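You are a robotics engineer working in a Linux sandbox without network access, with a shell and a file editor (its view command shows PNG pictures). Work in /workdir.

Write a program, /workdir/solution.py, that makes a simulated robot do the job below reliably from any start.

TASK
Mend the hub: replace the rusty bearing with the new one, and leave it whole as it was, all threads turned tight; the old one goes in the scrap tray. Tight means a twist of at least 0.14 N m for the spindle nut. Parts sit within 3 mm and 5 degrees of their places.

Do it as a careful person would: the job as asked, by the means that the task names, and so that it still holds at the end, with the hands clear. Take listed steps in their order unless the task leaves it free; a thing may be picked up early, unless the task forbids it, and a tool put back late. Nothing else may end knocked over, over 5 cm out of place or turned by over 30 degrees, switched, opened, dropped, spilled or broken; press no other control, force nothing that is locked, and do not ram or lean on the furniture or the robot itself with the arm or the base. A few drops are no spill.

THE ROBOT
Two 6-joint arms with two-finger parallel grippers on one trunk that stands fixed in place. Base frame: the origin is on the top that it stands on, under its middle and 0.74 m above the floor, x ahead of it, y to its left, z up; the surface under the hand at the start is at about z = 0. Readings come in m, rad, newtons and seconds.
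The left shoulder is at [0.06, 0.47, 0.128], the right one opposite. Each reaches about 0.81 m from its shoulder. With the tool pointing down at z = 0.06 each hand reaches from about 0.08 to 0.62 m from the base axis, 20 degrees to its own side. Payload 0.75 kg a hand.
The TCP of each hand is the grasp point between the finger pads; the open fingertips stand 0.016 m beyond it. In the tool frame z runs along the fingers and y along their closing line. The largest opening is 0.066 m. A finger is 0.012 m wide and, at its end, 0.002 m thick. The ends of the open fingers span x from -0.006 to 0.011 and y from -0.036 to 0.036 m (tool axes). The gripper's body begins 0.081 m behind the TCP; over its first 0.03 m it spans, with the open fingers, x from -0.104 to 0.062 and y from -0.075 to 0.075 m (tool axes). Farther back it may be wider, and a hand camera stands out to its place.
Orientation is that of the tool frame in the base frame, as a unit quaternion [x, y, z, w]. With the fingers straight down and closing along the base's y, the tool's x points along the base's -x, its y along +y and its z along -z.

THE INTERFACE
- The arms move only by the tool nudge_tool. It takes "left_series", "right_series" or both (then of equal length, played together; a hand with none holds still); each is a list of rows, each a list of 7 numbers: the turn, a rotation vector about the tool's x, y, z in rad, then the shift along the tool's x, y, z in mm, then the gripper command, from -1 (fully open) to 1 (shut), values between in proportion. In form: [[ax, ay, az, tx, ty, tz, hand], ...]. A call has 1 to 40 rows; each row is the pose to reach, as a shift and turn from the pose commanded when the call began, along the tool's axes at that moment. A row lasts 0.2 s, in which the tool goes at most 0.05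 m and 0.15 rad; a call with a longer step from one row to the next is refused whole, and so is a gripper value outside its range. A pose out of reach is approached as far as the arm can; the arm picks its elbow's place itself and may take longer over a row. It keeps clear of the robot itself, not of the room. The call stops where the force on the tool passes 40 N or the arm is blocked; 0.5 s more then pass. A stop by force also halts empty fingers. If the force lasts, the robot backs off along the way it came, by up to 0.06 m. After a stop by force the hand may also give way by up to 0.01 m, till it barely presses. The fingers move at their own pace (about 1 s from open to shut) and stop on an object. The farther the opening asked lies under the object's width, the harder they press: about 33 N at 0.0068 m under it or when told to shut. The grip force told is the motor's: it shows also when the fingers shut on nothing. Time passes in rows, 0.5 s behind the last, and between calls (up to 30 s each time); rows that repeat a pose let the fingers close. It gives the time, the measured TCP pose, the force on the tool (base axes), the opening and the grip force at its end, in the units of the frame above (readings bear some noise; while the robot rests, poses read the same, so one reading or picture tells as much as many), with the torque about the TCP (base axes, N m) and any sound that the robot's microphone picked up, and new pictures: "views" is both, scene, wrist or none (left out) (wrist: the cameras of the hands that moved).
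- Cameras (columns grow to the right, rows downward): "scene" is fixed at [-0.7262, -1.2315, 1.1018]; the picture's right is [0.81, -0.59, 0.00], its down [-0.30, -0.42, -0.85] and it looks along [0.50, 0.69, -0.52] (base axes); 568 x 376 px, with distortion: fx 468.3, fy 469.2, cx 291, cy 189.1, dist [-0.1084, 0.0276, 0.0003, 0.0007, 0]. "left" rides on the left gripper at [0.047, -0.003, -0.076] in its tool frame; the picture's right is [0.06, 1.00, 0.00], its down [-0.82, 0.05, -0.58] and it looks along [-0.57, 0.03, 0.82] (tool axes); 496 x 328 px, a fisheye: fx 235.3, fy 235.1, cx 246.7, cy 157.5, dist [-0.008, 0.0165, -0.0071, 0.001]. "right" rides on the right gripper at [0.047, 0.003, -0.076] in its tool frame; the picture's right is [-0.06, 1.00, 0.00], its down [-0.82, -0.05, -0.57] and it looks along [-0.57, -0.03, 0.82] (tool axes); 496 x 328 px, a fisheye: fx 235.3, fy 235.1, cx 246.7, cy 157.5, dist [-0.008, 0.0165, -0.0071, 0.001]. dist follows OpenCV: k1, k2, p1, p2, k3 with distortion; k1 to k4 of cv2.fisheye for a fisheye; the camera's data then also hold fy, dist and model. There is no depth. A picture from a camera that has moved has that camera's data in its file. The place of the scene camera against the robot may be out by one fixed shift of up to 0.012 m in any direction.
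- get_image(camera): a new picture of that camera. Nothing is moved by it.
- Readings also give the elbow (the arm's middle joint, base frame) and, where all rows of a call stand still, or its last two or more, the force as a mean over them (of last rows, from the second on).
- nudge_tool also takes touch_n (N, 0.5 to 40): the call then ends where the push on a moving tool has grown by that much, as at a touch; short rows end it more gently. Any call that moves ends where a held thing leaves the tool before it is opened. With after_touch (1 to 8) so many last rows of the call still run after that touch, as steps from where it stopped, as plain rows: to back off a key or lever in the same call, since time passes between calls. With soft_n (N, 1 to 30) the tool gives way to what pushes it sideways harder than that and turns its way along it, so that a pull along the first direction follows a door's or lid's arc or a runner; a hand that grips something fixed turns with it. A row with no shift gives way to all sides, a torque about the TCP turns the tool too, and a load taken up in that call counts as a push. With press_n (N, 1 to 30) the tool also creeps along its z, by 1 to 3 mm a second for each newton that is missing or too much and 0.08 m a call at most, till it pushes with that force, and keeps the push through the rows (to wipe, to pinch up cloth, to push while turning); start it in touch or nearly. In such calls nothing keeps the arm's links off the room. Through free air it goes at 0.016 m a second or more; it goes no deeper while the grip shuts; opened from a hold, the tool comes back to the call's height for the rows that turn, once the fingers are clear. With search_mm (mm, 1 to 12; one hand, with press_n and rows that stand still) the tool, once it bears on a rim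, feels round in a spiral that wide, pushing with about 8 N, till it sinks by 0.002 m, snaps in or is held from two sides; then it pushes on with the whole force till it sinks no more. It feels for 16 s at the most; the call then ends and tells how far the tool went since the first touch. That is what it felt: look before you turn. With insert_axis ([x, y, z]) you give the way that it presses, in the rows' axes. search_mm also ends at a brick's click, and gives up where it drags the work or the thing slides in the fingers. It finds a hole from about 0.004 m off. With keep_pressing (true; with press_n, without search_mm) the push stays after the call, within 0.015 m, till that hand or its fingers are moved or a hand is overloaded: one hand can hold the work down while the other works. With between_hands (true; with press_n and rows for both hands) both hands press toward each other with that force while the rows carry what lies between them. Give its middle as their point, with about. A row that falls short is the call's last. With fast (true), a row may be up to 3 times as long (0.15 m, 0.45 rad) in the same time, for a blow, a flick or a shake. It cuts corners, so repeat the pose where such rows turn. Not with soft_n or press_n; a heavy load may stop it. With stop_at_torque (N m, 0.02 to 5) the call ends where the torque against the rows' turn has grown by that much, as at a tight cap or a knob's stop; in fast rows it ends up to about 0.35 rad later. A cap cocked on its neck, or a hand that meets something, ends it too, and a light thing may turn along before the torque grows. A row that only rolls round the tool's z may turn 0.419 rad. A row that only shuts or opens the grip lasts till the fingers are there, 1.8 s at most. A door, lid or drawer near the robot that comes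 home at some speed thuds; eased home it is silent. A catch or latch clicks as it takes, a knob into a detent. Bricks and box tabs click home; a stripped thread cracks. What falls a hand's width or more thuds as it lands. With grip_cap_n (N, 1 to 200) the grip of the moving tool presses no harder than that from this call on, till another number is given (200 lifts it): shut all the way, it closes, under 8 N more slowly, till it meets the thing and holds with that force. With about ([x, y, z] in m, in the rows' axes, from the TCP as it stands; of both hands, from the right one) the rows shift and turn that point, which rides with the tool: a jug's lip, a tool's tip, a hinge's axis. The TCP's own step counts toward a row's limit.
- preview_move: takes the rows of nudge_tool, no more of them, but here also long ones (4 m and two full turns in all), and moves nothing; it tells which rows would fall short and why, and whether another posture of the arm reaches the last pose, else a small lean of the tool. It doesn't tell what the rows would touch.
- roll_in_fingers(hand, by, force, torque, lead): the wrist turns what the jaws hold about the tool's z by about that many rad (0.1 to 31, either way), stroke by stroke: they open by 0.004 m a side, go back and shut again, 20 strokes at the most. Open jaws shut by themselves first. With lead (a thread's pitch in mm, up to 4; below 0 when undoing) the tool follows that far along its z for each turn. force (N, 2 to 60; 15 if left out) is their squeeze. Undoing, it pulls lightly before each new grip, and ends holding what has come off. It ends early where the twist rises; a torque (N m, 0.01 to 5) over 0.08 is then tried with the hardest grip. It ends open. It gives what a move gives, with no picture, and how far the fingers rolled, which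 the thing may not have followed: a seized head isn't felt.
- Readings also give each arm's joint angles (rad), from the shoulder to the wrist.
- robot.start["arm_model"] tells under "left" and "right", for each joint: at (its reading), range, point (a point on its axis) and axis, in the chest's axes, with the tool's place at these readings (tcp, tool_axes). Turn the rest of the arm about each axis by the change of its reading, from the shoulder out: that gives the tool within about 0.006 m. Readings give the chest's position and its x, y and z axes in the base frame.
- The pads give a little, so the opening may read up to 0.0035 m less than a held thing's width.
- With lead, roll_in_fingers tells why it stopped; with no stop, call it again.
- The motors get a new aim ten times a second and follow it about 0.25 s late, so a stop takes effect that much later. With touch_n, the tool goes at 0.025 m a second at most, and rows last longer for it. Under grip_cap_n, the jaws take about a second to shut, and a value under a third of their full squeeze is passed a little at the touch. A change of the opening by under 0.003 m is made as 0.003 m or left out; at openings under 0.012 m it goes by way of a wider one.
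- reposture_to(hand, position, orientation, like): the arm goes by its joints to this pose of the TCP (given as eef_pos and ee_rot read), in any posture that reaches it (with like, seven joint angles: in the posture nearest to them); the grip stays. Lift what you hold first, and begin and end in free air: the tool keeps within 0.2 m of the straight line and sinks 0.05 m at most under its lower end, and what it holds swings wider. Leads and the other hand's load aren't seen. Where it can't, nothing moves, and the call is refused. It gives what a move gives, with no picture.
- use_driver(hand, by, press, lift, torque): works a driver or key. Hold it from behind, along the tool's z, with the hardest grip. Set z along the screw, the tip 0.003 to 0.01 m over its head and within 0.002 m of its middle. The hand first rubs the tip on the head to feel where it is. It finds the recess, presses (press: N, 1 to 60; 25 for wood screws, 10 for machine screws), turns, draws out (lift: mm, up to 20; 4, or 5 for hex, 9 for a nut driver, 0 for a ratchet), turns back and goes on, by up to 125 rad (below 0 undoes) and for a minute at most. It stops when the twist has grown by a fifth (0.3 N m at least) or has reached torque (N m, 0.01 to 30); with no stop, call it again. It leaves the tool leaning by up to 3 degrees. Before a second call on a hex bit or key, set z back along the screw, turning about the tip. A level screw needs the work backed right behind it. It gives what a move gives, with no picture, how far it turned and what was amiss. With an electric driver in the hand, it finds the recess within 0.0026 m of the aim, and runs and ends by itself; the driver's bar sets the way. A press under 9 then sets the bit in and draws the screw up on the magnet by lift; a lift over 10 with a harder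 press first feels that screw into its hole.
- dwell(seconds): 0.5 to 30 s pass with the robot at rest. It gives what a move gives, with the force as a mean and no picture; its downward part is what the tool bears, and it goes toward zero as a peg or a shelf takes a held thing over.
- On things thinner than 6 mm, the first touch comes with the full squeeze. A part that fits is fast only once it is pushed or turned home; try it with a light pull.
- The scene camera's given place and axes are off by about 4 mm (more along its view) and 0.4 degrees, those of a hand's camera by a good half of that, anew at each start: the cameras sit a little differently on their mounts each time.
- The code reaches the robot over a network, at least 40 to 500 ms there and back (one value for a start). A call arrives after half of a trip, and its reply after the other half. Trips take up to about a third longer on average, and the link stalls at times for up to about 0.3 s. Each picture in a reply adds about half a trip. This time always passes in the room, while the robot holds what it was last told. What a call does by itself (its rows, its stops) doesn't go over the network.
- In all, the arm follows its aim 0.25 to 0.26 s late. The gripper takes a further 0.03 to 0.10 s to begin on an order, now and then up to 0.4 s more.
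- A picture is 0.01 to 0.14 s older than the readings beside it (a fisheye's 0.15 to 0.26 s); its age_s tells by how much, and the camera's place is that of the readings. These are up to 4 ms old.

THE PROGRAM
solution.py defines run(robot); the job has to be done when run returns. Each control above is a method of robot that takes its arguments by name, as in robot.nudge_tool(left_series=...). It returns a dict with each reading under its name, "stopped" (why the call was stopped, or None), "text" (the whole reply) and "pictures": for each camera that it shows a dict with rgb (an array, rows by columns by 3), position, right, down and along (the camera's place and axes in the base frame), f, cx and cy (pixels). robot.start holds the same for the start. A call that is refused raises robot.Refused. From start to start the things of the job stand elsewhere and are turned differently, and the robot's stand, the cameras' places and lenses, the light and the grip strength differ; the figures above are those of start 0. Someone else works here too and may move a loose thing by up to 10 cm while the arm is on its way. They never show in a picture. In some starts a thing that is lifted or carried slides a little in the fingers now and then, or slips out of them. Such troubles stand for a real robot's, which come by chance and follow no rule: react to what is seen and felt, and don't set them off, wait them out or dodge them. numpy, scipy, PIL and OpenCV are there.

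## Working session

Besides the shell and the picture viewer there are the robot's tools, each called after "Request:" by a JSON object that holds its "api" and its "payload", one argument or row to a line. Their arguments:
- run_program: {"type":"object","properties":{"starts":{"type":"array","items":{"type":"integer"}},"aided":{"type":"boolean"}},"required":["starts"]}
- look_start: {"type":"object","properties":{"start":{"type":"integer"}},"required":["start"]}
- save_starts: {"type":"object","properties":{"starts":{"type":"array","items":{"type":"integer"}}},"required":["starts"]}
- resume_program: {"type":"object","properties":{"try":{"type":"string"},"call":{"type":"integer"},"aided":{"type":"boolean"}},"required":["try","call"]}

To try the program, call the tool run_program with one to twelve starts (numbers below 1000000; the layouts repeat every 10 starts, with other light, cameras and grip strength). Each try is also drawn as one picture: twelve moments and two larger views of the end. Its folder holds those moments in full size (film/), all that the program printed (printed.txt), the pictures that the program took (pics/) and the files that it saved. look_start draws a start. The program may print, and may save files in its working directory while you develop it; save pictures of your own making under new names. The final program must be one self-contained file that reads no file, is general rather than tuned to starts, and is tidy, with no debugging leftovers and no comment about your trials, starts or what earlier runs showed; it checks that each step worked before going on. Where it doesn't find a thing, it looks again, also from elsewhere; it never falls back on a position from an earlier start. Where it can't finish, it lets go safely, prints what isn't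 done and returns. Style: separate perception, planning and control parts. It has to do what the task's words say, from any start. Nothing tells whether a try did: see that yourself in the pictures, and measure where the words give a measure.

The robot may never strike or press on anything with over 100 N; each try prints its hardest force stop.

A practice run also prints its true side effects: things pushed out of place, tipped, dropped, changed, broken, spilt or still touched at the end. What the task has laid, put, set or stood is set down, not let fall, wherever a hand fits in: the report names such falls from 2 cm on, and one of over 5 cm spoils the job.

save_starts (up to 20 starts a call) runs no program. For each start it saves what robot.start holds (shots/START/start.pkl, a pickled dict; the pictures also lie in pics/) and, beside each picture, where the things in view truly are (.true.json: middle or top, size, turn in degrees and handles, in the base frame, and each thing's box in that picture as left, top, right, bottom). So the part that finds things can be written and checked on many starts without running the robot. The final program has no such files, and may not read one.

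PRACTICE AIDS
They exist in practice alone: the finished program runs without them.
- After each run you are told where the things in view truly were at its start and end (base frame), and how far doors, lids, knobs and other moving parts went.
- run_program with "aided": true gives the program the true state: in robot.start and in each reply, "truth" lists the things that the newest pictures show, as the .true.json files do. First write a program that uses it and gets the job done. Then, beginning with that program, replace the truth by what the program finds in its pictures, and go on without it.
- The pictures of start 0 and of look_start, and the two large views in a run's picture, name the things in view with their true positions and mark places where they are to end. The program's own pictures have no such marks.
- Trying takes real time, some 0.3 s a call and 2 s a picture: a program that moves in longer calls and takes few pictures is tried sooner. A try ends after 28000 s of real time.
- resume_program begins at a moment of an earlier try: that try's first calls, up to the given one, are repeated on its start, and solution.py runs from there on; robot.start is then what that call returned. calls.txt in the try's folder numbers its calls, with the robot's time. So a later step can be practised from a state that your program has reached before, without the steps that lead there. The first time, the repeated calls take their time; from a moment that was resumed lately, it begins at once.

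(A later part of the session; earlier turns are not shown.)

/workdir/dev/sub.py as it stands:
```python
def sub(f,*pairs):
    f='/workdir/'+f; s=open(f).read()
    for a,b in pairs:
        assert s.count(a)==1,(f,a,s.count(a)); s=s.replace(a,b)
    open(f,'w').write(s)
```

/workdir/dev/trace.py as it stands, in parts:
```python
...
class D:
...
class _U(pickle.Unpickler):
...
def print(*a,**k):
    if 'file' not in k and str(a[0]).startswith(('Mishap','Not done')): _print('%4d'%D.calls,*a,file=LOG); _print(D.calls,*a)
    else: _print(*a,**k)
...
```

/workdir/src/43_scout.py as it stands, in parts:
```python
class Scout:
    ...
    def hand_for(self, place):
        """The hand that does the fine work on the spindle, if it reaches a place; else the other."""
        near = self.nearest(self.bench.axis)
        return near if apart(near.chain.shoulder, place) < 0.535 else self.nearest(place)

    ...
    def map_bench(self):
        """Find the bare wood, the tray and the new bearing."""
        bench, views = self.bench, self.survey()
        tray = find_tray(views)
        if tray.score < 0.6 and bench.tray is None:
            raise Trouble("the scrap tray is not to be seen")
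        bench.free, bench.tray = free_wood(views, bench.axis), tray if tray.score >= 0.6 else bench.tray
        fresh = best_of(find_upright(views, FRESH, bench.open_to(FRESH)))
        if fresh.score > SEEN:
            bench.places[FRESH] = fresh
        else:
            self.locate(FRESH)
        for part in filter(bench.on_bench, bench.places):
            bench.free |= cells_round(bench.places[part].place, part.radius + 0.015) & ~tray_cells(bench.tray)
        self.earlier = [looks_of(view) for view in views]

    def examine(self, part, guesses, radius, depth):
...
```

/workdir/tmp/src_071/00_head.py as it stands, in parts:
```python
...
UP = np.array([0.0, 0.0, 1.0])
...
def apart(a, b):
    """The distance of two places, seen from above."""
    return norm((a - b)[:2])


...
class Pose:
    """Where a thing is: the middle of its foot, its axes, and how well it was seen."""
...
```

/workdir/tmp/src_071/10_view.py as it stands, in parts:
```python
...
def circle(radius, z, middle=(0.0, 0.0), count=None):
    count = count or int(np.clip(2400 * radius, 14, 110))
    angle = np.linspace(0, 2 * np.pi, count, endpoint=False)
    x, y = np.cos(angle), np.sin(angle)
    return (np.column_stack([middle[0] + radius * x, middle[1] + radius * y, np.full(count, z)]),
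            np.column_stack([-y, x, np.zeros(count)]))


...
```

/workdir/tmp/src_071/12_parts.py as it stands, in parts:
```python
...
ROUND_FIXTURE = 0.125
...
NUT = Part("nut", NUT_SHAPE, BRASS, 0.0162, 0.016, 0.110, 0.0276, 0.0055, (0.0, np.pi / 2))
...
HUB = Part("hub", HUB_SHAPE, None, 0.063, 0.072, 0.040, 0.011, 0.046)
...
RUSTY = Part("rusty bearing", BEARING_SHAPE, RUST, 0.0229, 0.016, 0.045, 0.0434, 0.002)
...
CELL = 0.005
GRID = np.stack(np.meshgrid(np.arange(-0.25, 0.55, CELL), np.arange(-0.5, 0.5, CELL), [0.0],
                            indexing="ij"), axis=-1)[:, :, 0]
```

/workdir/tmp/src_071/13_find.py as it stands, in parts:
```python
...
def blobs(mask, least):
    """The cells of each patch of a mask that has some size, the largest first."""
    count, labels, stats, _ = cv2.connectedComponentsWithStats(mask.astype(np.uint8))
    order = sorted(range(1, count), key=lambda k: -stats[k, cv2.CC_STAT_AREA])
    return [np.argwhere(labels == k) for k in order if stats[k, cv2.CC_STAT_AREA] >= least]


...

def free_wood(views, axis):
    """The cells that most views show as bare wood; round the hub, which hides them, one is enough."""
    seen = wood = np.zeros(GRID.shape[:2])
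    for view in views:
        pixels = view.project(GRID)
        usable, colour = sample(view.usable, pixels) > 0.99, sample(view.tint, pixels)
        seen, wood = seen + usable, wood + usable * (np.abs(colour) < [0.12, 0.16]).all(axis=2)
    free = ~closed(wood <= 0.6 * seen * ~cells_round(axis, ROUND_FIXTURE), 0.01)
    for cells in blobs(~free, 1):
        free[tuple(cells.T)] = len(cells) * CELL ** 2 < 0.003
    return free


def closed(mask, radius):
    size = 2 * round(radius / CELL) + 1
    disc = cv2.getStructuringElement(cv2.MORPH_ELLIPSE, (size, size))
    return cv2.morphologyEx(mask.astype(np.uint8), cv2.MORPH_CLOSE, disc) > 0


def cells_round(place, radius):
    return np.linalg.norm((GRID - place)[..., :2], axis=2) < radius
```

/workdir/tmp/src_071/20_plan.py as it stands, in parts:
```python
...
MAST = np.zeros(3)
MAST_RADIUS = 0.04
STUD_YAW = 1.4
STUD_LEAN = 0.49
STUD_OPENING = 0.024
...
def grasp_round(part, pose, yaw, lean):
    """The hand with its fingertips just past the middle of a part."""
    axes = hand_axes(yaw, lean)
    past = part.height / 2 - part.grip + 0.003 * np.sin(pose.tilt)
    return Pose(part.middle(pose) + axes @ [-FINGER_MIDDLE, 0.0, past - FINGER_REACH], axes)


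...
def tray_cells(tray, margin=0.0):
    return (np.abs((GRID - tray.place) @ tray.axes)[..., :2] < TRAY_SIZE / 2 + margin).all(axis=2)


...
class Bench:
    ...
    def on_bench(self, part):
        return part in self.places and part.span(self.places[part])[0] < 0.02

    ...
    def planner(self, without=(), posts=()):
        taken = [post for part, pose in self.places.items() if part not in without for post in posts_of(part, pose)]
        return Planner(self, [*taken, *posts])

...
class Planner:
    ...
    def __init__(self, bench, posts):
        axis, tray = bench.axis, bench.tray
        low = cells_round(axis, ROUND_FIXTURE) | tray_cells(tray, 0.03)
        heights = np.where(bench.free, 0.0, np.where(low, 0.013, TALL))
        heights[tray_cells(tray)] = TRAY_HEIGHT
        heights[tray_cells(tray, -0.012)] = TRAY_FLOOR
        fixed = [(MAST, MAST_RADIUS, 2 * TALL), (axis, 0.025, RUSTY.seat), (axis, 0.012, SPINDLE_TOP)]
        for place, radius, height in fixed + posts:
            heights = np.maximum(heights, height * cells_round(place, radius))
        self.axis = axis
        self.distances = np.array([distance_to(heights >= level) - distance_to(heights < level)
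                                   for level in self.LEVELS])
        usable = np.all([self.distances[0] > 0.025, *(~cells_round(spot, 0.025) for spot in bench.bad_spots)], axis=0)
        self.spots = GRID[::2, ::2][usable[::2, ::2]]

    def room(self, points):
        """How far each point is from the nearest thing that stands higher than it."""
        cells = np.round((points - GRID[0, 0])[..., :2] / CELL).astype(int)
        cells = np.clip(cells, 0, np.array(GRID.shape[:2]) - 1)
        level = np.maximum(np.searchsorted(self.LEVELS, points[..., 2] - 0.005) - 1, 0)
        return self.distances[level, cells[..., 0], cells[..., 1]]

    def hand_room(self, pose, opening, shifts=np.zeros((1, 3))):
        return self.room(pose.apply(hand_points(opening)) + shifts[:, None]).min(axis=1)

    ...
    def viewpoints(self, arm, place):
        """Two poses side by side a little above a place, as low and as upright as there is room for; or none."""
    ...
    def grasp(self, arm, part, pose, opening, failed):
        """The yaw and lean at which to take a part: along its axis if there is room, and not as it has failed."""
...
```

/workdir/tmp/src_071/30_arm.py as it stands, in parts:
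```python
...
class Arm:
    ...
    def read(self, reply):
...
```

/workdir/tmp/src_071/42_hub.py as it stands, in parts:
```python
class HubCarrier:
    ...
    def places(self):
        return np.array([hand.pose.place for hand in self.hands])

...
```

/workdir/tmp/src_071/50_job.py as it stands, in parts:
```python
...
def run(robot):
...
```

```bash
cd /workdir && cat tmp/e72.py tmp/e73.py; cut -c1-220 runs/072_start6/trace.txt | tail -32; cut -c1-200 runs/072_start6/printed.txt | tail; echo; cut -c1-200 runs/073_start6/printed.txt | tail -32
```

```text
def exp(job):
    c=job.carrier; b=job.bench
    inner=play
    def chopped(commands):
        n=len(next(iter(commands.values())))
        if len(commands)==2 and len(c.holding())==2 and n>6:
            for k in range(0,n,2):
                ok=inner({a:p[k:k+2] for a,p in commands.items()})
                l,r=job.hands
                both('row',k+2,'foot',mm(c.foot()),'sep %.1f'%(1000*norm(l.pose.place-r.pose.place)),'dz %.1f'%(1000*(l.pose.place-r.pose.place)[2]),'L',l.force.round(0),l.torque.round(2),l.opening,'R',r.force.round(0),r.torque.round(2),r.opening)
                if not ok: return False
            return True
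        return inner(commands)
    globals()['play']=chopped
    c.grip(); c.lift(0.012,0.025)
    c.carry(*c.way_to(b.places[HUB].place)[::-1],step=0.012)
    truth('hub')
def exp(job):
    c=job.carrier; b=job.bench
    inner=play
    def chopped(commands):
        n=len(next(iter(commands.values())))
        if len(commands)==2 and len(c.holding())==2 and n>6:
            for k in range(0,n):
                ok=inner({a:p[k:k+1] for a,p in commands.items()})
                l,r=job.hands
                both('row',k+1,'foot',mm(c.foot()),'sep %.1f'%(1000*norm(l.pose.place-r.pose.place)),'dz %.1f'%(1000*(l.pose.place-r.pose.place)[2]),'L',l.force.round(0),l.opening,'R',r.force.round(0),r.opening)
                if k>1:
                    for h in job.hands:
                        hub=fit_hub(h.look(),replace(c.seen[h],place=c.foot()),0.008,0.012,0.15,spin=0.15)
                        st=hub.local(Pose(h.pose.apply(PAD))).place
                        both('       ',h.side,'pad r %.1f z %.1f'%(1000*norm(st[:2]),1000*st[2]),'tilt %.1f s%.2f'%(np.degrees(hub.tilt),hub.score),D.truth[NAMES['hub']]['centre'])
                if not ok or len(c.holding())<2: return False
            return True
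        return inner(commands)
    globals()['play']=chopped
    c.grip(); c.lift(0.012,0.025)
    try: c.carry(*c.way_to(b.places[HUB].place)[::-1],step=0.012)
    except Trouble as t: both(t)
 502     .. l [190.9 -60.5  50.4] off[-0.1 -0.6 -0. ] F[ 0. -3.  5.] Tz-0.12 w0.0175
 503     .. l [190.9 -60.9  49.5] off[-0.1 -1.   2.1] F[ 0. -1.  9.] Tz-0.15 w0.0175
 504     .. l [191.5 -61.6  49.4] off[ 0.5 -1.7  5. ] F[ 2. -0. 11.] Tz-0.19 w0.0175
 504   . lower n4 True l [191.5 -61.6  49.4] off[ 0.5 -1.7  5. ] F[ 2. -0. 11.] Tz-0.19 w0.0175
 507   . settle n2  r [ 113.6 -140.2   56.7] off[-0.4  0.  -0.3] F[-1.  2.  7.] Tz0.08 w0.0244
 508   . jaws n1  r [ 113.8 -140.6   55.7] off[-0.2 -0.4 -1.3] F[-2. -2.  3.] Tz-0.01 w0.0175
 509     .. r [ 113.8 -139.8   53.6] off[-0.2  0.4 -0.4] F[2. 1. 4.] Tz0.02 w0.0175
 510     .. r [ 113.5 -139.8   51.1] off[-0.5  0.4  0.1] F[ 0.  0. 10.] Tz0.16 w0.0178
 511     .. r [ 113.4 -139.    51.1] off[-0.6  1.2  3.1] F[ 1. -2. 16.] Tz0.20 w0.0178
 511   . lower n3 True r [ 113.4 -139.    51.1] off[-0.6  1.2  3.1] F[ 1. -2. 16.] Tz0.20 w0.0178
 513   . jaws n1  l [191.7 -62.1  50.5] off[ 0.2 -0.5  1.1] F[-0.  2.  0.] Tz0.07 w0.0109
 514   . jaws n1  r [ 111.2 -138.9   51.5] off[-2.2  0.1  0.4] F[0. 2. 4.] Tz0.21 w0.0112
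 516  > gauge
 517   W four-stud hub [0.151, -0.099, 0.057] tilt 3 yaw -91.0 was [0.153, -0.098, 0.036] -93.0
 517   W small outer bearing [0.152, -0.097, 0.079] tilt 3 yaw -84.0 was [0.153, -0.097, 0.058] -86.0
 517   ~ fit_hub pic 517 P([ 151.6 -104.    21.8] tilt 2.8 yaw -43 s0.42) our-stud hub d[ 0.6 -5.   0.8] t3 y-91.0
 518   ~ fit_hub pic 518 P([ 145.  -101.7   21.7] tilt 4.1 yaw -41 s0.43) our-stud hub d[-7.  -2.7 -0.3] t3 y-91.0
 518  < gauge True
 518  . lift n4  l [188.2 -61.3  69.3] off[ -8.6   1.7 -16.5] F[ -4.  -1. -13.] Tz0.03 w0.0109 r [ 112.5 -141.1   74.7] off[  2.3  -6.8 -11. ] F[  4.   2. -17.] Tz-0.12 w0.0112
row 2 foot [ 151.8 -100.2   40.2] sep 108.8 dz -4.5 L [ -3.  -2. -15.] [-0.38 -0.15 -0.04] 0.0112 R [  4.   1. -17.] [ 0.25  0.08 -0.13] 0.0112
row 4 foot [ 152.2 -100.2   58.6] sep 107.8 dz -3.8 L [ -4.  -0. -14.] [-0.29 -0.19 -0.04] 0.0112 R [  4.   2. -16.] [ 0.06  0.22 -0.04] 0.0112
row 6 foot [151.4 -94.3  77.7] sep 106.9 dz -2.6 L [  3. -18.  -8.] [-0.29 -0.14 -0.06] 0.0112 R [  2. -10. -12.] [ 0.27  0.02 -0.13] 0.0109
 522  !! stopped in row 4 (right hand): the held thing left the tool; the commanded pose is now the measured one
row 8 foot [151.7 -76.8 104.3] sep 113.0 dz 1.6 L [ 2. -3.  2.] [ 0.2   0.18 -0.08] 0.0 R [ 0. -1. -1.] [ 0.22  0.02 -0.05] 0.0
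=== CRASH ^^^^^^^^^^^^^^^^^^^^^^^^^^^^^^^^^^^^^^^^^^^^^^
  File "solution.py", line 1729, in move
    self.check_hold()
    ~~~~~~~~~~~~~~~^^
  File "solution.py", line 1669, in check_hold
    raise Trouble("a stud of the hub is not in the fingers")
<run_path>.Trouble: a stud of the hub is not in the fingers

row 6 foot [151.4 -94.3  77.7] sep 106.9 dz -2.6 L [  3. -18.  -8.] [-0.29 -0.14 -0.06] 0.0112 R [  2. -10. -12.] [ 0.27  0.02 -0.13] 0.0109
row 8 foot [151.7 -76.8 104.3] sep 113.0 dz 1.6 L [ 2. -3.  2.] [ 0.2   0.18 -0.08] 0.0 R [ 0. -1. -1.] [ 0.22  0.02 -0.05] 0.0
=== CRASH ^^^^^^^^^^^^^^^^^^^^^^^^^^^^^^^^^^^^^^^^^^^^^^
  File "solution.py", line 1729, in move
    self.check_hold()
    ~~~~~~~~~~~~~~~^^
  File "solution.py", line 1669, in check_hold
    raise Trouble("a stud of the hub is not in the fingers")
<run_path>.Trouble: a stud of the hub is not in the fingers


        left pad r 49.7 z 43.7 tilt 1.0 s0.45 [0.148, -0.055, 0.16]
        right pad r 50.1 z 44.8 tilt 2.7 s0.40 [0.148, -0.055, 0.16]
row 12 foot [149.2 -50.3 133.1] sep 103.8 dz -2.9 L [  3. -20.  -7.] 0.0112 R [  2. -10. -10.] 0.0109
        left pad r 49.7 z 43.7 tilt 0.7 s0.45 [0.148, -0.049, 0.169]
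        right pad r 50.0 z 44.4 tilt 1.9 s0.38 [0.148, -0.048, 0.169]
row 13 foot [148.7 -43.3 142.2] sep 103.0 dz -2.1 L [  4. -18.  -5.] 0.0112 R [  1. -11. -12.] 0.0109
        left pad r 49.8 z 43.8 tilt 0.3 s0.44 [0.147, -0.042, 0.177]
        right pad r 50.0 z 44.5 tilt 1.2 s0.39 [0.147, -0.041, 0.178]
row 14 foot [148.2 -32.4 142.1] sep 103.1 dz -2.0 L [  4. -18.  -4.] 0.0112 R [  1. -10. -10.] 0.0109
        left pad r 49.8 z 43.8 tilt 0.7 s0.46 [0.147, -0.031, 0.178]
        right pad r 50.0 z 44.5 tilt 0.9 s0.37 [0.147, -0.03, 0.178]
row 15 foot [147.2 -20.8 142.5] sep 103.8 dz -1.7 L [  4. -18.  -4.] 0.0112 R [  2. -12. -11.] 0.0109
        left pad r 49.8 z 43.8 tilt 0.8 s0.46 [0.146, -0.019, 0.178]
        right pad r 50.0 z 44.9 tilt 1.2 s0.39 [0.146, -0.019, 0.178]
row 16 foot [146.6  -9.5 142. ] sep 103.4 dz -1.3 L [  4. -19.  -4.] 0.0112 R [  2. -12. -11.] 0.0109
        left pad r 49.8 z 43.8 tilt 1.0 s0.46 [0.146, -0.008, 0.177]
        right pad r 50.0 z 44.4 tilt 1.0 s0.41 [0.146, -0.007, 0.177]
row 17 foot [146.    1.8 142.1] sep 103.5 dz -1.7 L [  5. -18.  -4.] 0.0112 R [  2. -11. -10.] 0.0109
        left pad r 49.8 z 43.8 tilt 1.1 s0.46 [0.145, 0.004, 0.177]
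        right pad r 50.0 z 44.4 tilt 1.0 s0.40 [0.145, 0.004, 0.178]
row 18 foot [145.7  13.3 141.8] sep 103.6 dz -1.2 L [  5. -16.  -5.] 0.0112 R [  1. -13. -10.] 0.0109
        left pad r 49.8 z 43.8 tilt 1.3 s0.47 [0.145, 0.015, 0.177]
        right pad r 50.0 z 44.6 tilt 0.8 s0.42 [0.145, 0.015, 0.177]
row 19 foot [144.   24.9 142. ] sep 103.7 dz -0.9 L [  5. -17.  -5.] 0.0112 R [  2. -11. -10.] 0.0109
        left pad r 49.9 z 43.9 tilt 1.5 s0.45 [0.143, 0.026, 0.177]
        right pad r 50.0 z 44.7 tilt 0.8 s0.41 [0.143, 0.027, 0.177]
row 20 foot [144.1  36.2 142.5] sep 103.9 dz -0.6 L [  3. -16.  -6.] 0.0112 R [  3. -12. -10.] 0.0109
        left pad r 49.9 z 44.0 tilt 1.7 s0.43 [0.144, 0.038, 0.178]
        right pad r 49.9 z 44.8 tilt 0.9 s0.41 [0.144, 0.038, 0.178]
row 21 foot [143.5  47.4 142.9] sep 103.9 dz 0.6 L [  3. -17.  -7.] 0.0112 R [  2. -12. -11.] 0.0109
        left pad r 49.9 z 44.0 tilt 2.7 s0.43 [0.143, 0.049, 0.178]
        right pad r 49.9 z 44.8 tilt 1.6 s0.39 [0.143, 0.049, 0.178]
```

```bash
cd /workdir && cp -r src tmp/src_080 && python3 dev/build.py dev
```

```text
built 2382 lines
undefined [] unused [] [] long []
```

Request:
{"api": "run_program", "payload": {
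  "starts": [53,54,55,56,57,58,59,60,61,62],
  "aided": true
}}

```text
start 53: the program ran to its end; ended at 1297 s after 707 calls; force stops 0; side effects: none; picture: runs/080_start53/film.png
truly, at the start (base frame, m): new bearing middle [0.212, 0.185, 0.008], turned 31.0 degrees; four-stud hub middle [0.16, 0.05, 0.076], turned 90.0 degrees; red grease cap middle [0.16, 0.05, 0.125], turned 90.0 degrees; scrap tray top [0.024, -0.187, 0.004], turned 101.0 degrees; scrap tray middle [0.024, -0.187, 0.014], turned 101.0 degrees
truly, at the end (base frame, m): four-stud hub middle [0.161, 0.05, 0.076], turned 90.0 degrees; red grease cap middle [0.161, 0.05, 0.125], turned -38.0 degrees; rusty bearing middle [0.031, -0.193, 0.012], turned 109.0 degrees; scrap tray top [0.028, -0.186, 0.004], turned 101.0 degrees; scrap tray middle [0.028, -0.186, 0.014], turned 101.0 degrees
=== finished 707

start 54: the program ran to its end; ended at 2239 s after 1169 calls; force stops 0; side effects: none; picture: runs/080_start54/film.png
truly, at the start (base frame, m): new bearing middle [0.132, -0.12, 0.008], turned 32.0 degrees; four-stud hub middle [0.14, 0.05, 0.076], turned -90.0 degrees; red grease cap middle [0.14, 0.05, 0.125], turned -90.0 degrees; scrap tray top [0.085, 0.246, 0.004], turned -79.0 degrees; hub leaflet middle [0.388, 0.146, 0.133], turned -81.0 degrees; scrap tray middle [0.085, 0.246, 0.014], turned -79.0 degrees
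truly, at the end (base frame, m): four-stud hub middle [0.139, 0.05, 0.076], turned 0.0 degrees; red grease cap middle [0.139, 0.05, 0.125], turned -77.0 degrees; rusty bearing middle [0.086, 0.246, 0.012], turned -96.0 degrees; scrap tray top [0.084, 0.246, 0.004], turned -79.0 degrees; scrap tray middle [0.084, 0.246, 0.014], turned -79.0 degrees; hub leaflet middle [0.388, 0.146, 0.133], turned -81.0 degrees
117 Mishap: the nut slipped from the fingers.
539 Mishap: the outer bearing is not in its place.
731 Mishap: the outer bearing is not to be seen.
=== finished 1169

start 55: the program ran to its end; ended at 1653 s after 804 calls; force stops 0; side effects: none; picture: runs/080_start55/film.png
truly, at the start (base frame, m): new bearing middle [0.183, -0.159, 0.008], turned 12.0 degrees; four-stud hub middle [0.14, 0.05, 0.076], turned -90.0 degrees; red grease cap middle [0.14, 0.05, 0.125], turned -90.0 degrees; scrap tray top [0.086, 0.222, 0.004], turned -100.0 degrees; hub leaflet middle [0.417, 0.171, 0.133], turned -105.0 degrees; scrap tray middle [0.086, 0.222, 0.014], turned -100.0 degrees
truly, at the end (base frame, m): four-stud hub middle [0.14, 0.051, 0.076], turned -90.0 degrees; red grease cap middle [0.14, 0.051, 0.125], turned -137.0 degrees; rusty bearing middle [0.077, 0.227, 0.012], turned -103.0 degrees; scrap tray top [0.082, 0.221, 0.004], turned -100.0 degrees; scrap tray middle [0.082, 0.221, 0.014], turned -100.0 degrees; hub leaflet middle [0.417, 0.171, 0.133], turned -105.0 degrees
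=== finished 804

start 56: the program ran to its end; ended at 1526 s after 768 calls; force stops 0; side effects: none; picture: runs/080_start56/film.png
truly, at the start (base frame, m): new bearing middle [0.143, -0.106, 0.008], turned 159.0 degrees; four-stud hub middle [0.14, 0.05, 0.076], turned -90.0 degrees; red grease cap middle [0.14, 0.05, 0.125], turned -90.0 degrees; scrap tray top [0.069, 0.278, 0.004], turned -91.0 degrees; hub leaflet middle [0.432, 0.073, 0.133], turned -101.0 degrees; scrap tray middle [0.069, 0.278, 0.014], turned -91.0 degrees
truly, at the end (base frame, m): four-stud hub middle [0.14, 0.051, 0.076], turned -91.0 degrees; red grease cap middle [0.14, 0.051, 0.125], turned -84.0 degrees; rusty bearing middle [0.075, 0.279, 0.012], turned -102.0 degrees; scrap tray top [0.075, 0.278, 0.004], turned -91.0 degrees; scrap tray middle [0.075, 0.278, 0.014], turned -91.0 degrees; hub leaflet middle [0.432, 0.073, 0.133], turned -101.0 degrees
=== finished 768

start 57: the program ran to its end; ended at 1522 s after 777 calls; force stops 0; side effects: none; picture: runs/080_start57/film.png
truly, at the start (base frame, m): new bearing middle [0.247, -0.062, 0.008], turned 151.0 degrees; four-stud hub middle [0.14, 0.05, 0.076], turned -90.0 degrees; red grease cap middle [0.14, 0.05, 0.125], turned -90.0 degrees; scrap tray top [0.178, 0.32, 0.004], turned -70.0 degrees; scrap tray middle [0.178, 0.32, 0.014], turned -70.0 degrees; hub leaflet middle [0.427, 0.148, 0.133], turned -85.0 degrees
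truly, at the end (base frame, m): four-stud hub middle [0.14, 0.05, 0.076], turned -91.0 degrees; red grease cap middle [0.14, 0.05, 0.125], turned -79.0 degrees; rusty bearing middle [0.175, 0.327, 0.012], turned -79.0 degrees; scrap tray middle [0.178, 0.32, 0.014], turned -70.0 degrees; hub leaflet middle [0.427, 0.148, 0.133], turned -85.0 degrees
386 Mishap: the spacer is not where it was.
=== finished 777

start 58: the program ran to its end; ended at 1924 s after 969 calls; force stops 0; side effects: none; picture: runs/080_start58/film.png
truly, at the start (base frame, m): new bearing middle [0.133, -0.157, 0.008], turned -139.0 degrees; four-stud hub middle [0.14, 0.05, 0.076], turned -90.0 degrees; red grease cap middle [0.14, 0.05, 0.125], turned -90.0 degrees; scrap tray top [0.139, 0.296, 0.004], turned -63.0 degrees; scrap tray middle [0.139, 0.296, 0.014], turned -63.0 degrees; hub leaflet middle [0.398, 0.047, 0.133], turned -101.0 degrees
truly, at the end (base frame, m): four-stud hub middle [0.14, 0.051, 0.076], turned -89.0 degrees; red grease cap middle [0.14, 0.051, 0.125], turned -62.0 degrees; rusty bearing middle [0.144, 0.3, 0.012], turned -77.0 degrees; scrap tray top [0.139, 0.298, 0.004], turned -64.0 degrees; scrap tray middle [0.139, 0.298, 0.014], turned -64.0 degrees; hub leaflet middle [0.398, 0.047, 0.133], turned -101.0 degrees
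444 Mishap: the left arm was stopped on its way: stopped in row 5 (left hand): the held thing left the tool; the commanded pose is now the measured one.
=== finished 968

start 59: the program ran to its end; ended at 1307 s after 723 calls; force stops 0; side effects: none; picture: runs/080_start59/film.png
truly, at the start (base frame, m): new bearing middle [0.158, -0.238, 0.008], turned -88.0 degrees; four-stud hub middle [0.14, 0.05, 0.076], turned -90.0 degrees; red grease cap middle [0.14, 0.05, 0.125], turned -90.0 degrees; scrap tray top [0.193, 0.287, 0.004], turned -74.0 degrees; hub leaflet middle [0.393, 0.109, 0.133], turned -90.0 degrees; scrap tray middle [0.193, 0.287, 0.014], turned -74.0 degrees
truly, at the end (base frame, m): four-stud hub middle [0.141, 0.05, 0.076], turned -91.0 degrees; red grease cap middle [0.141, 0.05, 0.125], turned -80.0 degrees; rusty bearing middle [0.187, 0.291, 0.012], turned -81.0 degrees; scrap tray top [0.191, 0.286, 0.004], turned -74.0 degrees; scrap tray middle [0.191, 0.286, 0.014], turned -74.0 degrees; hub leaflet middle [0.393, 0.109, 0.133], turned -90.0 degrees
=== finished 723

start 60: the program ran to its end; ended at 1382 s after 764 calls; force stops 0; side effects: none; picture: runs/080_start60/film.png
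truly, at the start (base frame, m): new bearing middle [0.151, -0.19, 0.008], turned 143.0 degrees; four-stud hub middle [0.14, 0.05, 0.076], turned -90.0 degrees; red grease cap middle [0.14, 0.05, 0.125], turned -90.0 degrees; scrap tray top [0.054, 0.26, 0.004], turned -103.0 degrees; hub leaflet middle [0.447, 0.123, 0.133], turned -99.0 degrees; scrap tray middle [0.054, 0.26, 0.014], turned -103.0 degrees
truly, at the end (base frame, m): four-stud hub middle [0.14, 0.051, 0.076], turned -91.0 degrees; red grease cap middle [0.14, 0.051, 0.125], turned -68.0 degrees; rusty bearing middle [0.058, 0.256, 0.012], turned -106.0 degrees; scrap tray top [0.06, 0.259, 0.004], turned -103.0 degrees; scrap tray middle [0.06, 0.259, 0.014], turned -103.0 degrees; hub leaflet middle [0.447, 0.123, 0.133], turned -99.0 degrees
494 Mishap: the outer bearing is not in its place.
=== finished 764

start 61: the program ran to its end; ended at 2531 s after 1320 calls; force stops 0; side effects: none; picture: runs/080_start61/film.png
truly, at the start (base frame, m): new bearing middle [0.027, -0.176, 0.008], turned -72.0 degrees; four-stud hub middle [0.14, -0.05, 0.076], turned -90.0 degrees; red grease cap middle [0.14, -0.05, 0.125], turned -90.0 degrees; scrap tray top [0.164, 0.168, 0.004], turned -91.0 degrees; hub leaflet middle [0.416, 0.058, 0.133], turned -98.0 degrees
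truly, at the end (base frame, m): four-stud hub middle [0.141, -0.05, 0.076], turned -87.0 degrees; small outer bearing middle [0.14, -0.05, 0.098], turned -87.0 degrees; spindle washer middle [0.14, -0.05, 0.108], turned -108.0 degrees; spindle nut middle [-0.04, -0.104, 0.008], turned -67.0 degrees; red grease cap middle [0.184, -0.288, 0.018], turned -114.0 degrees; rusty bearing middle [0.171, 0.167, 0.012], turned -83.0 degrees; scrap tray top [0.164, 0.168, 0.004], turned -91.0 degrees; scrap tray middle [0.164, 0.168, 0.014], turned -91.0 degrees; hub leaflet middle [0.416, 0.058, 0.133], turned -98.0 degrees
589 Mishap: the nut is not where it was.
705 Mishap: the nut is not to be seen.
800 Mishap: the nut is not to be seen.
905 Mishap: the nut is not to be seen.
1000 Mishap: the nut is not to be seen.
1105 Mishap: the nut is not to be seen.
1210 Mishap: the nut is not to be seen.
1315 Mishap: the nut is not to be seen.
=== TROUBLE 18 1315 no more tries

start 62: the program ran to its end; ended at 1311 s after 706 calls; force stops 0; side effects: none; picture: runs/080_start62/film.png
truly, at the start (base frame, m): new bearing middle [0.181, 0.196, 0.008], turned 2.0 degrees; four-stud hub middle [0.16, 0.05, 0.076], turned 90.0 degrees; red grease cap middle [0.16, 0.05, 0.125], turned 90.0 degrees; scrap tray top [0.132, -0.114, 0.004], turned 97.0 degrees; scrap tray middle [0.132, -0.114, 0.014], turned 97.0 degrees
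truly, at the end (base frame, m): four-stud hub middle [0.161, 0.05, 0.076], turned 90.0 degrees; red grease cap middle [0.161, 0.05, 0.125], turned -136.0 degrees; rusty bearing middle [0.13, -0.116, 0.012], turned 118.0 degrees; scrap tray top [0.132, -0.114, 0.004], turned 97.0 degrees; scrap tray middle [0.132, -0.114, 0.014], turned 97.0 degrees
=== finished 706
```

```bash
cd /workdir; awk '/=== step 18/,0' runs/080_start61/trace.txt | grep -v "^ *[0-9]* *\.\.\? " | cut -c1-190 | sed -n 1,60p
```

```text
=== step 18 after call 583 fit the nut
 583  > mount nut
 583   > fetch nut
 583    > take nut
 583     > reach_for nut
 583      > grasp right nut P([ -18.4 -196.2    0.4] tilt 0.0 yaw 106 s0.00) 0.0504 ()
 583      < grasp (0.2783 0)
 589      W spindle nut [-0.04, -0.104, 0.008] tilt 0 yaw -67.0 was [-0.013, -0.195, 0.008] -77.0
 589      ~ fit pic 589 P([ -18.9 -219.7    0.2] tilt 0.1 yaw 155 s0.13) 
 589 Mishap: the nut is not where it was.
 589  > recover nut
 592   > locate nut
 592    > examine nut (P([ -18.4 -196.2    0.4] tilt 0.0 yaw 0 s0.00) P([ -26.4 -196.2   14. 0.02 0.012
 599     ~ fit_twice pic 599 P([ -31.  -214.9   14.4] tilt 89.9 yaw -51 s0.16) 
 599    < examine P([ -31.  -214.9   14.4] tilt 89.9 yaw -51 s0.16)
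 599    > see_studs
 604     ~ fit_hub pic 604 P([137.5 -52.3  41. ] tilt 0.0 yaw -39 s0.60) new bearing d[-2.5 -2.3 -4. ] t0 y-134.0 | our-stud hub d[-3.5 -2.3  1. ] t0 y-87.0
 604    > survey
 614    < survey (   )
 614    ~ find_upright pic 614 P([ -41.  -110.3    0. ] tilt 0.0 yaw 58 s0.57) spindle nut d[-1.  -6.3  0. ] t0 y-67.0
 614    > find_changes (   ) nut arr
 614    < find_changes ([-45.0, -110.0, 0.0] [115.0, 185.0, 0.0])
 614    > examine nut (P([ -45. -110.    0.] tilt 0.0 yaw 0 s0.00) P([ -53.  -110.    13.8]  0.02 0.012
 614    > examine nut (P([115. 185.   0.] tilt 0.0 yaw 0 s0.00) P([107.  185.   13.8] tilt 9 0.02 0.012
 624     ~ fit_twice pic 624 P([ 88.2 188.5  14.1] tilt 89.9 yaw -167 s0.24) 
 624    < examine P([ 88.2 188.5  14.1] tilt 89.9 yaw -167 s0.24)
 624    > examine nut (P([ -41.  -110.3    0. ] tilt 0.0 yaw 0 s0.00) P([ -49.  -110.3   13. 0.02 0.012
 624    > examine nut (P([ 163.2 -124.     0. ] tilt 0.0 yaw 0 s0.00) P([ 155.2 -124.    13. 0.02 0.012
 636     ~ fit_twice pic 636 P([ 141.6 -149.7   14.4] tilt 89.5 yaw 17 s0.18) 
 636    < examine P([ 141.6 -149.7   14.4] tilt 89.5 yaw 17 s0.18)
 636    > examine nut (P([198.8 114.2   0. ] tilt 0.0 yaw 0 s0.00) P([190.8 114.2  13.8] til 0.02 0.012
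 648     ~ fit_twice pic 648 P([228.9 109.3  13.6] tilt 89.9 yaw -163 s0.16) 
 648    < examine P([228.9 109.3  13.6] tilt 89.9 yaw -163 s0.16)
 648    > examine nut (P([136.7 -52.7 110. ] tilt 0.0 yaw 0 s0.00) P([135.2 -52.7 112.7] til 0.01 0.005
 660     ~ fit_twice pic 660 P([132.5 -55.  110.2] tilt 0.2 yaw 42 s-0.02) indle washer d[-7.5 -5.   3.7] t0 y-108.0
 660    < examine P([132.5 -55.  110.2] tilt 0.2 yaw 42 s-0.02)
 660    > see_seat right nut
 665     ~ fit pic 665 P([136.4 -54.4 109.5] tilt 0.1 yaw 9 s0.28) uter bearing d[-3.6 -4.4 19.5] t0 y-87.0 | indle washer d[-3.6 -4.4  3. ] t0 y-108.0
 665    < see_seat P([136.4 -54.4 109.5] tilt 0.1 yaw 9 s-0.04)
 665    > examine nut (P([182.5 -47.6  72. ] tilt 0.0 yaw 0 s0.00) P([174.5 -47.6  85.8] til 0.02 0.012
 675     ~ fit_twice pic 675 P([177.6 -28.4  86.6] tilt 89.9 yaw -2 s-0.07) 
 675    < examine P([177.6 -28.4  86.6] tilt 89.9 yaw -2 s-0.07)
 675    > examine nut (P([131.6  -7.   72. ] tilt 0.0 yaw 0 s0.00) P([123.6  -7.   85.8] til 0.02 0.012
 685     ~ fit_twice pic 685 P([143.8  -1.9  86.2] tilt 89.9 yaw 94 s-0.06) 
 685    < examine P([143.8  -1.9  86.2] tilt 89.9 yaw 94 s-0.06)
 685    > examine nut (P([ 91.  -57.8  72. ] tilt 0.0 yaw 0 s0.00) P([ 83.  -57.8  85.8] til 0.02 0.012
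 695     ~ fit_twice pic 695 P([ 69.1 -85.1  85.8] tilt 89.6 yaw -152 s0.16) 
 695    < examine P([ 69.1 -85.1  85.8] tilt 89.6 yaw -152 s0.16)
 695    > examine nut (P([141.9 -98.4  72. ] tilt 0.0 yaw 0 s0.00) P([133.9 -98.4  85.8] til 0.02 0.012
 705     ~ fit_twice pic 705 P([160.7 -93.5  86.1] tilt 89.7 yaw 127 s-0.14) 
 705    < examine P([160.7 -93.5  86.1] tilt 89.7 yaw 127 s-0.14)
 705 Mishap: the nut is not to be seen.
 705  > recover nut
 708   > locate nut
 708    > examine nut (P([ -18.4 -196.2    0.4] tilt 0.0 yaw 0 s0.00) P([ -26.4 -196.2   14. 0.02 0.012
 718     ~ fit_twice pic 718 P([ -31.7 -214.7   14.4] tilt 89.9 yaw 36 s0.13) 
 718    < examine P([ -31.7 -214.7   14.4] tilt 89.9 yaw 36 s0.13)
 718    > see_studs
 723     ~ fit_hub pic 723 P([137.1 -52.2  41.6] tilt 0.0 yaw -39 s0.61) new bearing d[-2.9 -2.2 -3.4] t0 y-134.0 | our-stud hub d[-3.9 -2.2  1.6] t0 y-87.0
 723    > survey
```

```bash
cd /workdir && cat > tmp/p1.py <<'EOF'
import sys,io,pickle,glob
import matplotlib; matplotlib.use('Agg'); import matplotlib.pyplot as plt
for f in sorted(glob.glob('/workdir/src/*.py')): exec(open(f).read())
exec(open('/workdir/dev/trace.py').read())
def state(run,step):
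    D.spy=None
    return _U(open(f'/workdir/runs/{run}/state_{step:02d}.pkl','rb')).load()[2]
EOF
cat > tmp/p2.py <<'EOF'
exec(open('/workdir/tmp/p1.py').read())
job=state('080_start61',18); b=job.bench; b.places.pop(NUT); p=b.planner()
H=sum((p.distances[k]<0)*1 for k in range(len(p.LEVELS)))
im=cv2.applyColorMap((H*28).astype(np.uint8),cv2.COLORMAP_JET)
def px(q): c=np.round((np.array(q)-GRID[0,0,:2])/CELL).astype(int); return int(c[1]*4+2),int(c[0]*4+2)
im=cv2.resize(im,None,fx=4,fy=4,interpolation=0); cv2.circle(im,px([-.04,-.104]),12,(255,255,255),2)
cv2.imwrite('/workdir/tmp/m.png',im[::-1,::-1])
EOF
python3 tmp/p2.py 2>&1 | tail -3; ls runs/080_start61/pics | sed -n 60,90p | tr '\n' ' '
```

```text
    ~~~~^^^^^^^^^^^^^^^^^^^^^^^^^^^^^^^^^^^
  File "<string>", line 2, in <module>
ModuleNotFoundError: No module named 'matplotlib'
1059_right.png 1064_right.json 1064_right.png 1069_right.json 1069_right.png 1077_right.json 1077_right.png 1082_right.json 1082_right.png 1088_right.json 1088_right.png 1092_left.json 1092_left.png 1094_left.json 1094_left.png 1096_right.json 1096_right.png 1098_right.json 1098_right.png 1103_left.json 1103_left.png 1108_left.json 1108_left.png 1113_left.json 1113_left.png 1118_left.json 1118_left.png 1125_right.json 1125_right.png 1130_right.json 1130_right.png 
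```

```bash
cd /workdir && sed -i '/matplotlib/d' tmp/p1.py && python3 tmp/p2.py 2>&1 | tail -3; python3 - <<'EOF'
import glob,os,cv2,numpy as np
fs=sorted((f for f in glob.glob('/workdir/runs/080_start61/pics/*right.png')),key=lambda f:int(os.path.basename(f).split('_')[0]))
sel=[f for f in fs if 690<int(os.path.basename(f).split('_')[0])<730]; print([os.path.basename(f) for f in sel])
m=cv2.imread('/workdir/tmp/m.png'); m=cv2.resize(m,(410,328))
ims=[cv2.imread(f) for f in fs[2:4]]
cv2.imwrite('/workdir/tmp/m.png',np.hstack([m]+ims))
EOF
```

```text
['695_right.png', '715_right.png', '720_right.png', '726_right.png']
```

View /workdir/tmp/m.png

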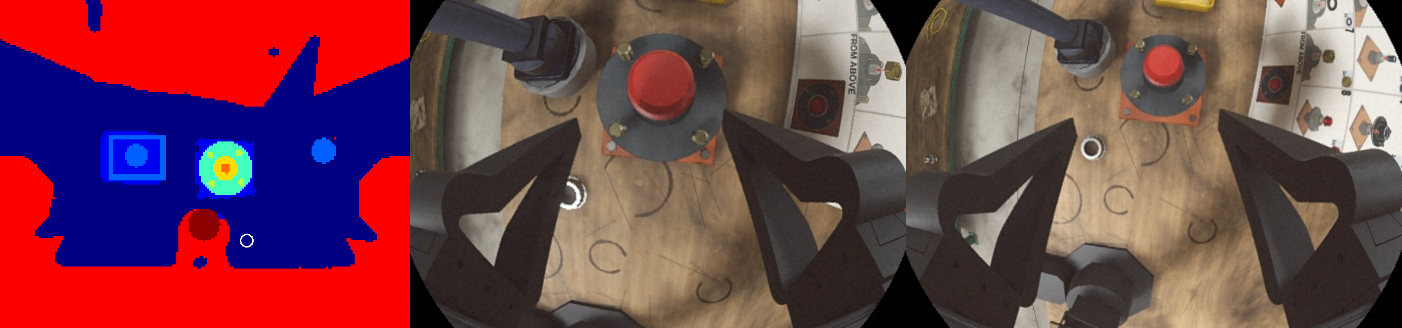

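```bash
cd /workdir && cat > tmp/p3.py <<'EOF'
exec(open('/workdir/tmp/p1.py').read())
from multiprocessing import Pool
def one(run):
    job=state(run,13); b=job.bench; parked=[p for p in b.places if b.on_bench(p) and p not in(HUB,RUSTY)]
    spots=[b.places[q].place for q in parked]; p=b.planner()
    H=sum((p.distances[k]<0)*1 for k in range(len(p.LEVELS)))
    im=cv2.resize(cv2.applyColorMap((H*28).astype(np.uint8),cv2.COLORMAP_JET),None,fx=3,fy=3,interpolation=0)
    def px(q): c=np.round((np.array(q[:2])-GRID[0,0,:2])/CELL).astype(int); return int(c[1]*3+1),int(c[0]*3+1)
    n=bad=0
    for q in GRID[::4,::4].reshape(-1,3):
        if min(apart(q,s) for s in spots)>0.105 or p.room(q)<0.015: continue
        h=job.scout.hand_for(q); ok=bool(p.viewpoints(h,q+0.016*UP)); n+=1; bad+=not ok
        yaw,lean=p.grasp(h,NUT,Pose(q),0.05,[]); r=p.hand_room(grasp_round(NUT,Pose(q),yaw,lean),0.05)[0]
        cv2.circle(im,px(q),3,(0,255,0) if ok and r>0 else (255,255,255) if not ok else (0,255,255),-1)
    for s in spots: cv2.circle(im,px(s),8,(255,0,255),2)
    im=im[::-1,::-1][150:450].copy(); cv2.putText(im,run[-7:]+' %d/%d'%(bad,n),(5,20),0,.6,(255,255,255),2)
    return im
with Pool(os.cpu_count() if 'os' in dir() else 2) as P: ims=P.map(one,['080_start%d'%k for k in (60,61,62,53,54,55,56,57,59)])
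cv2.imwrite('/workdir/tmp/m.png',np.vstack([np.hstack(ims[i:i+3]) for i in (0,3,6)]))
EOF
time python3 tmp/p3.py
```

```text
real	0m26.696s
user	0m48.402s
sys	0m0.264s
```

View /workdir/tmp/m.png

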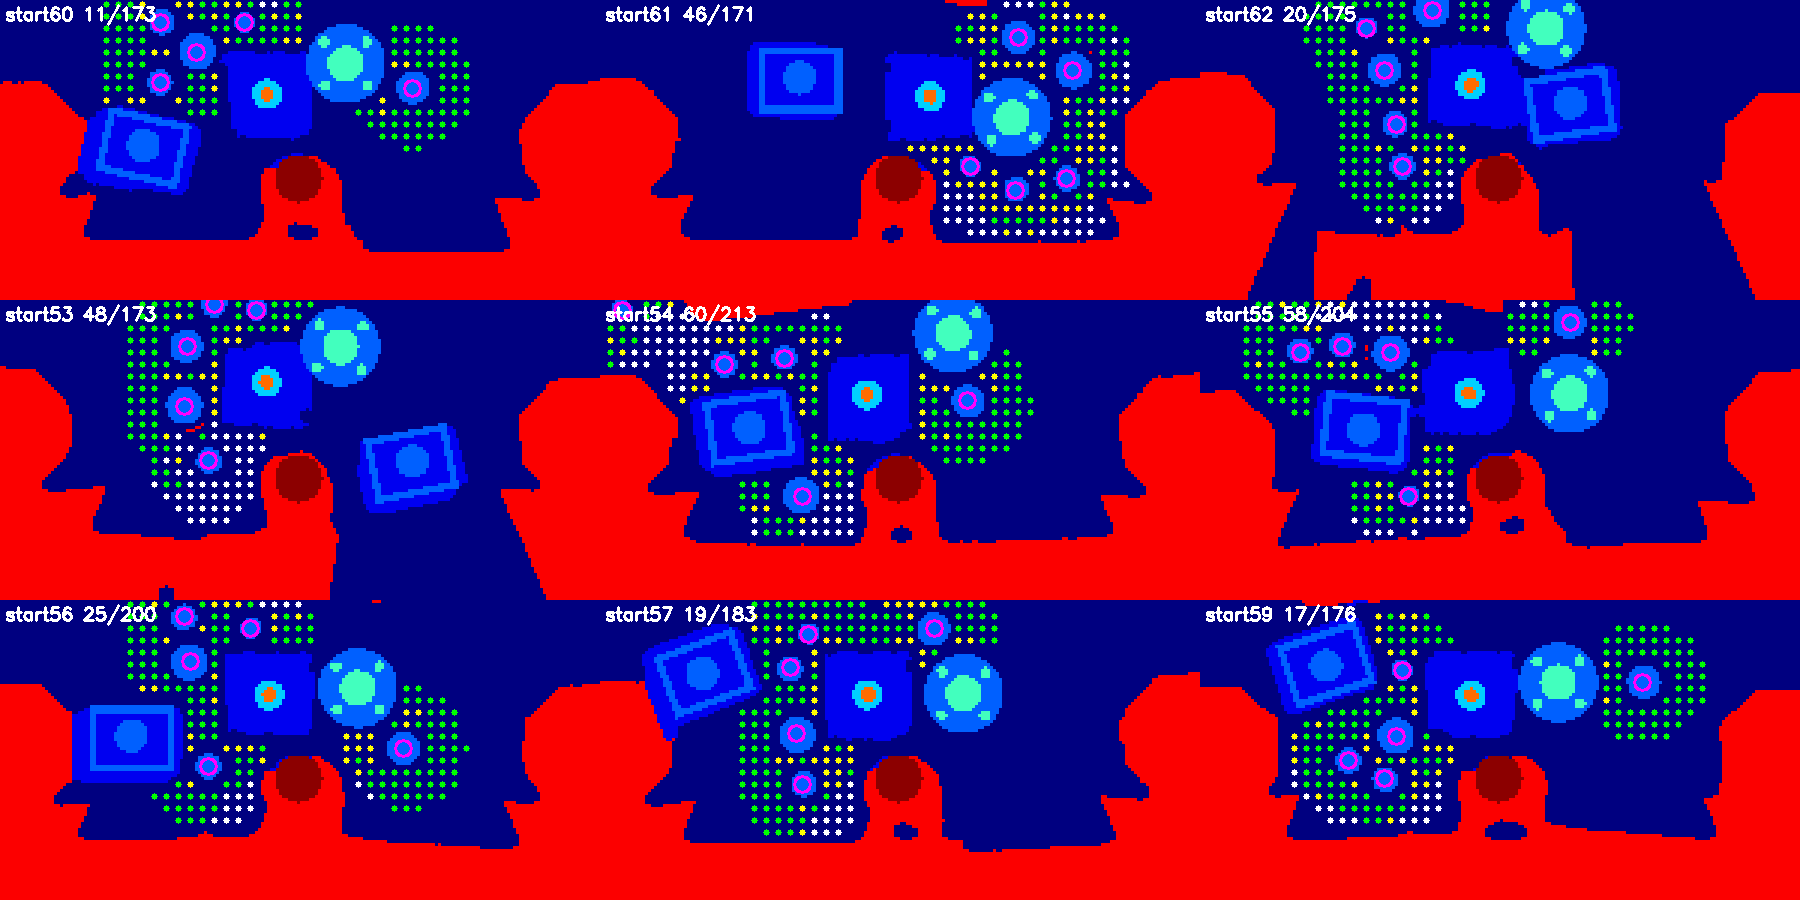

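```bash
cd /workdir && python3 - <<'EOF'
import sys; sys.path.insert(0,'dev')
from sub import sub
sub('src/13_find.py',('''def free_wood(views, axis):
    """The cells that most views show as bare wood; round the hub, which hides them, one is enough."""
''','''def free_wood(views, axis):
    """The cells that most views show as wood; round the hub, which hides them, one is enough."""
'''),('''    free = ~closed(wood <= 0.6 * seen * ~cells_round(axis, ROUND_FIXTURE), 0.01)
    for cells in blobs(~free, 1):
''','''    return without_specks(~closed(wood <= 0.6 * seen * ~cells_round(axis, ROUND_FIXTURE), 0.01))


def without_specks(free):
    for cells in blobs(~free, 1):
'''))
sub('src/43_scout.py',('''            bench.free |= cells_round(bench.places[part].place, part.radius + 0.015) & ~tray_cells(bench.tray)
''','''            bench.free |= cells_round(bench.places[part].place, part.radius + 0.015) & ~tray_cells(bench.tray)
        bench.free = without_specks(bench.free)
'''))
sub('src/20_plan.py',('''        low = cells_round(axis, ROUND_FIXTURE) | tray_cells(tray, 0.03)
''','''        low = cells_round(axis, ROUND_FIXTURE) | tray_cells(tray, 0.03) | BEHIND_MAST
'''),('''MAST_RADIUS = 0.04
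''','''MAST_RADIUS = 0.04
BEHIND_MAST = (GRID[..., 0] < -0.03) & (np.abs(GRID[..., 1]) < 0.33)
'''))
s=open('tmp/p3.py').read().replace("b=job.bench; parked","b=job.bench; b.free=without_specks(b.free); parked").replace("p=b.planner()","p=b.planner(without=parked)").replace("[150:450]","[90:420]")
open('tmp/p3.py','w').write(s)
EOF
time python3 tmp/p3.py
```

```text
real	0m32.068s
user	1m0.818s
sys	0m0.257s
```

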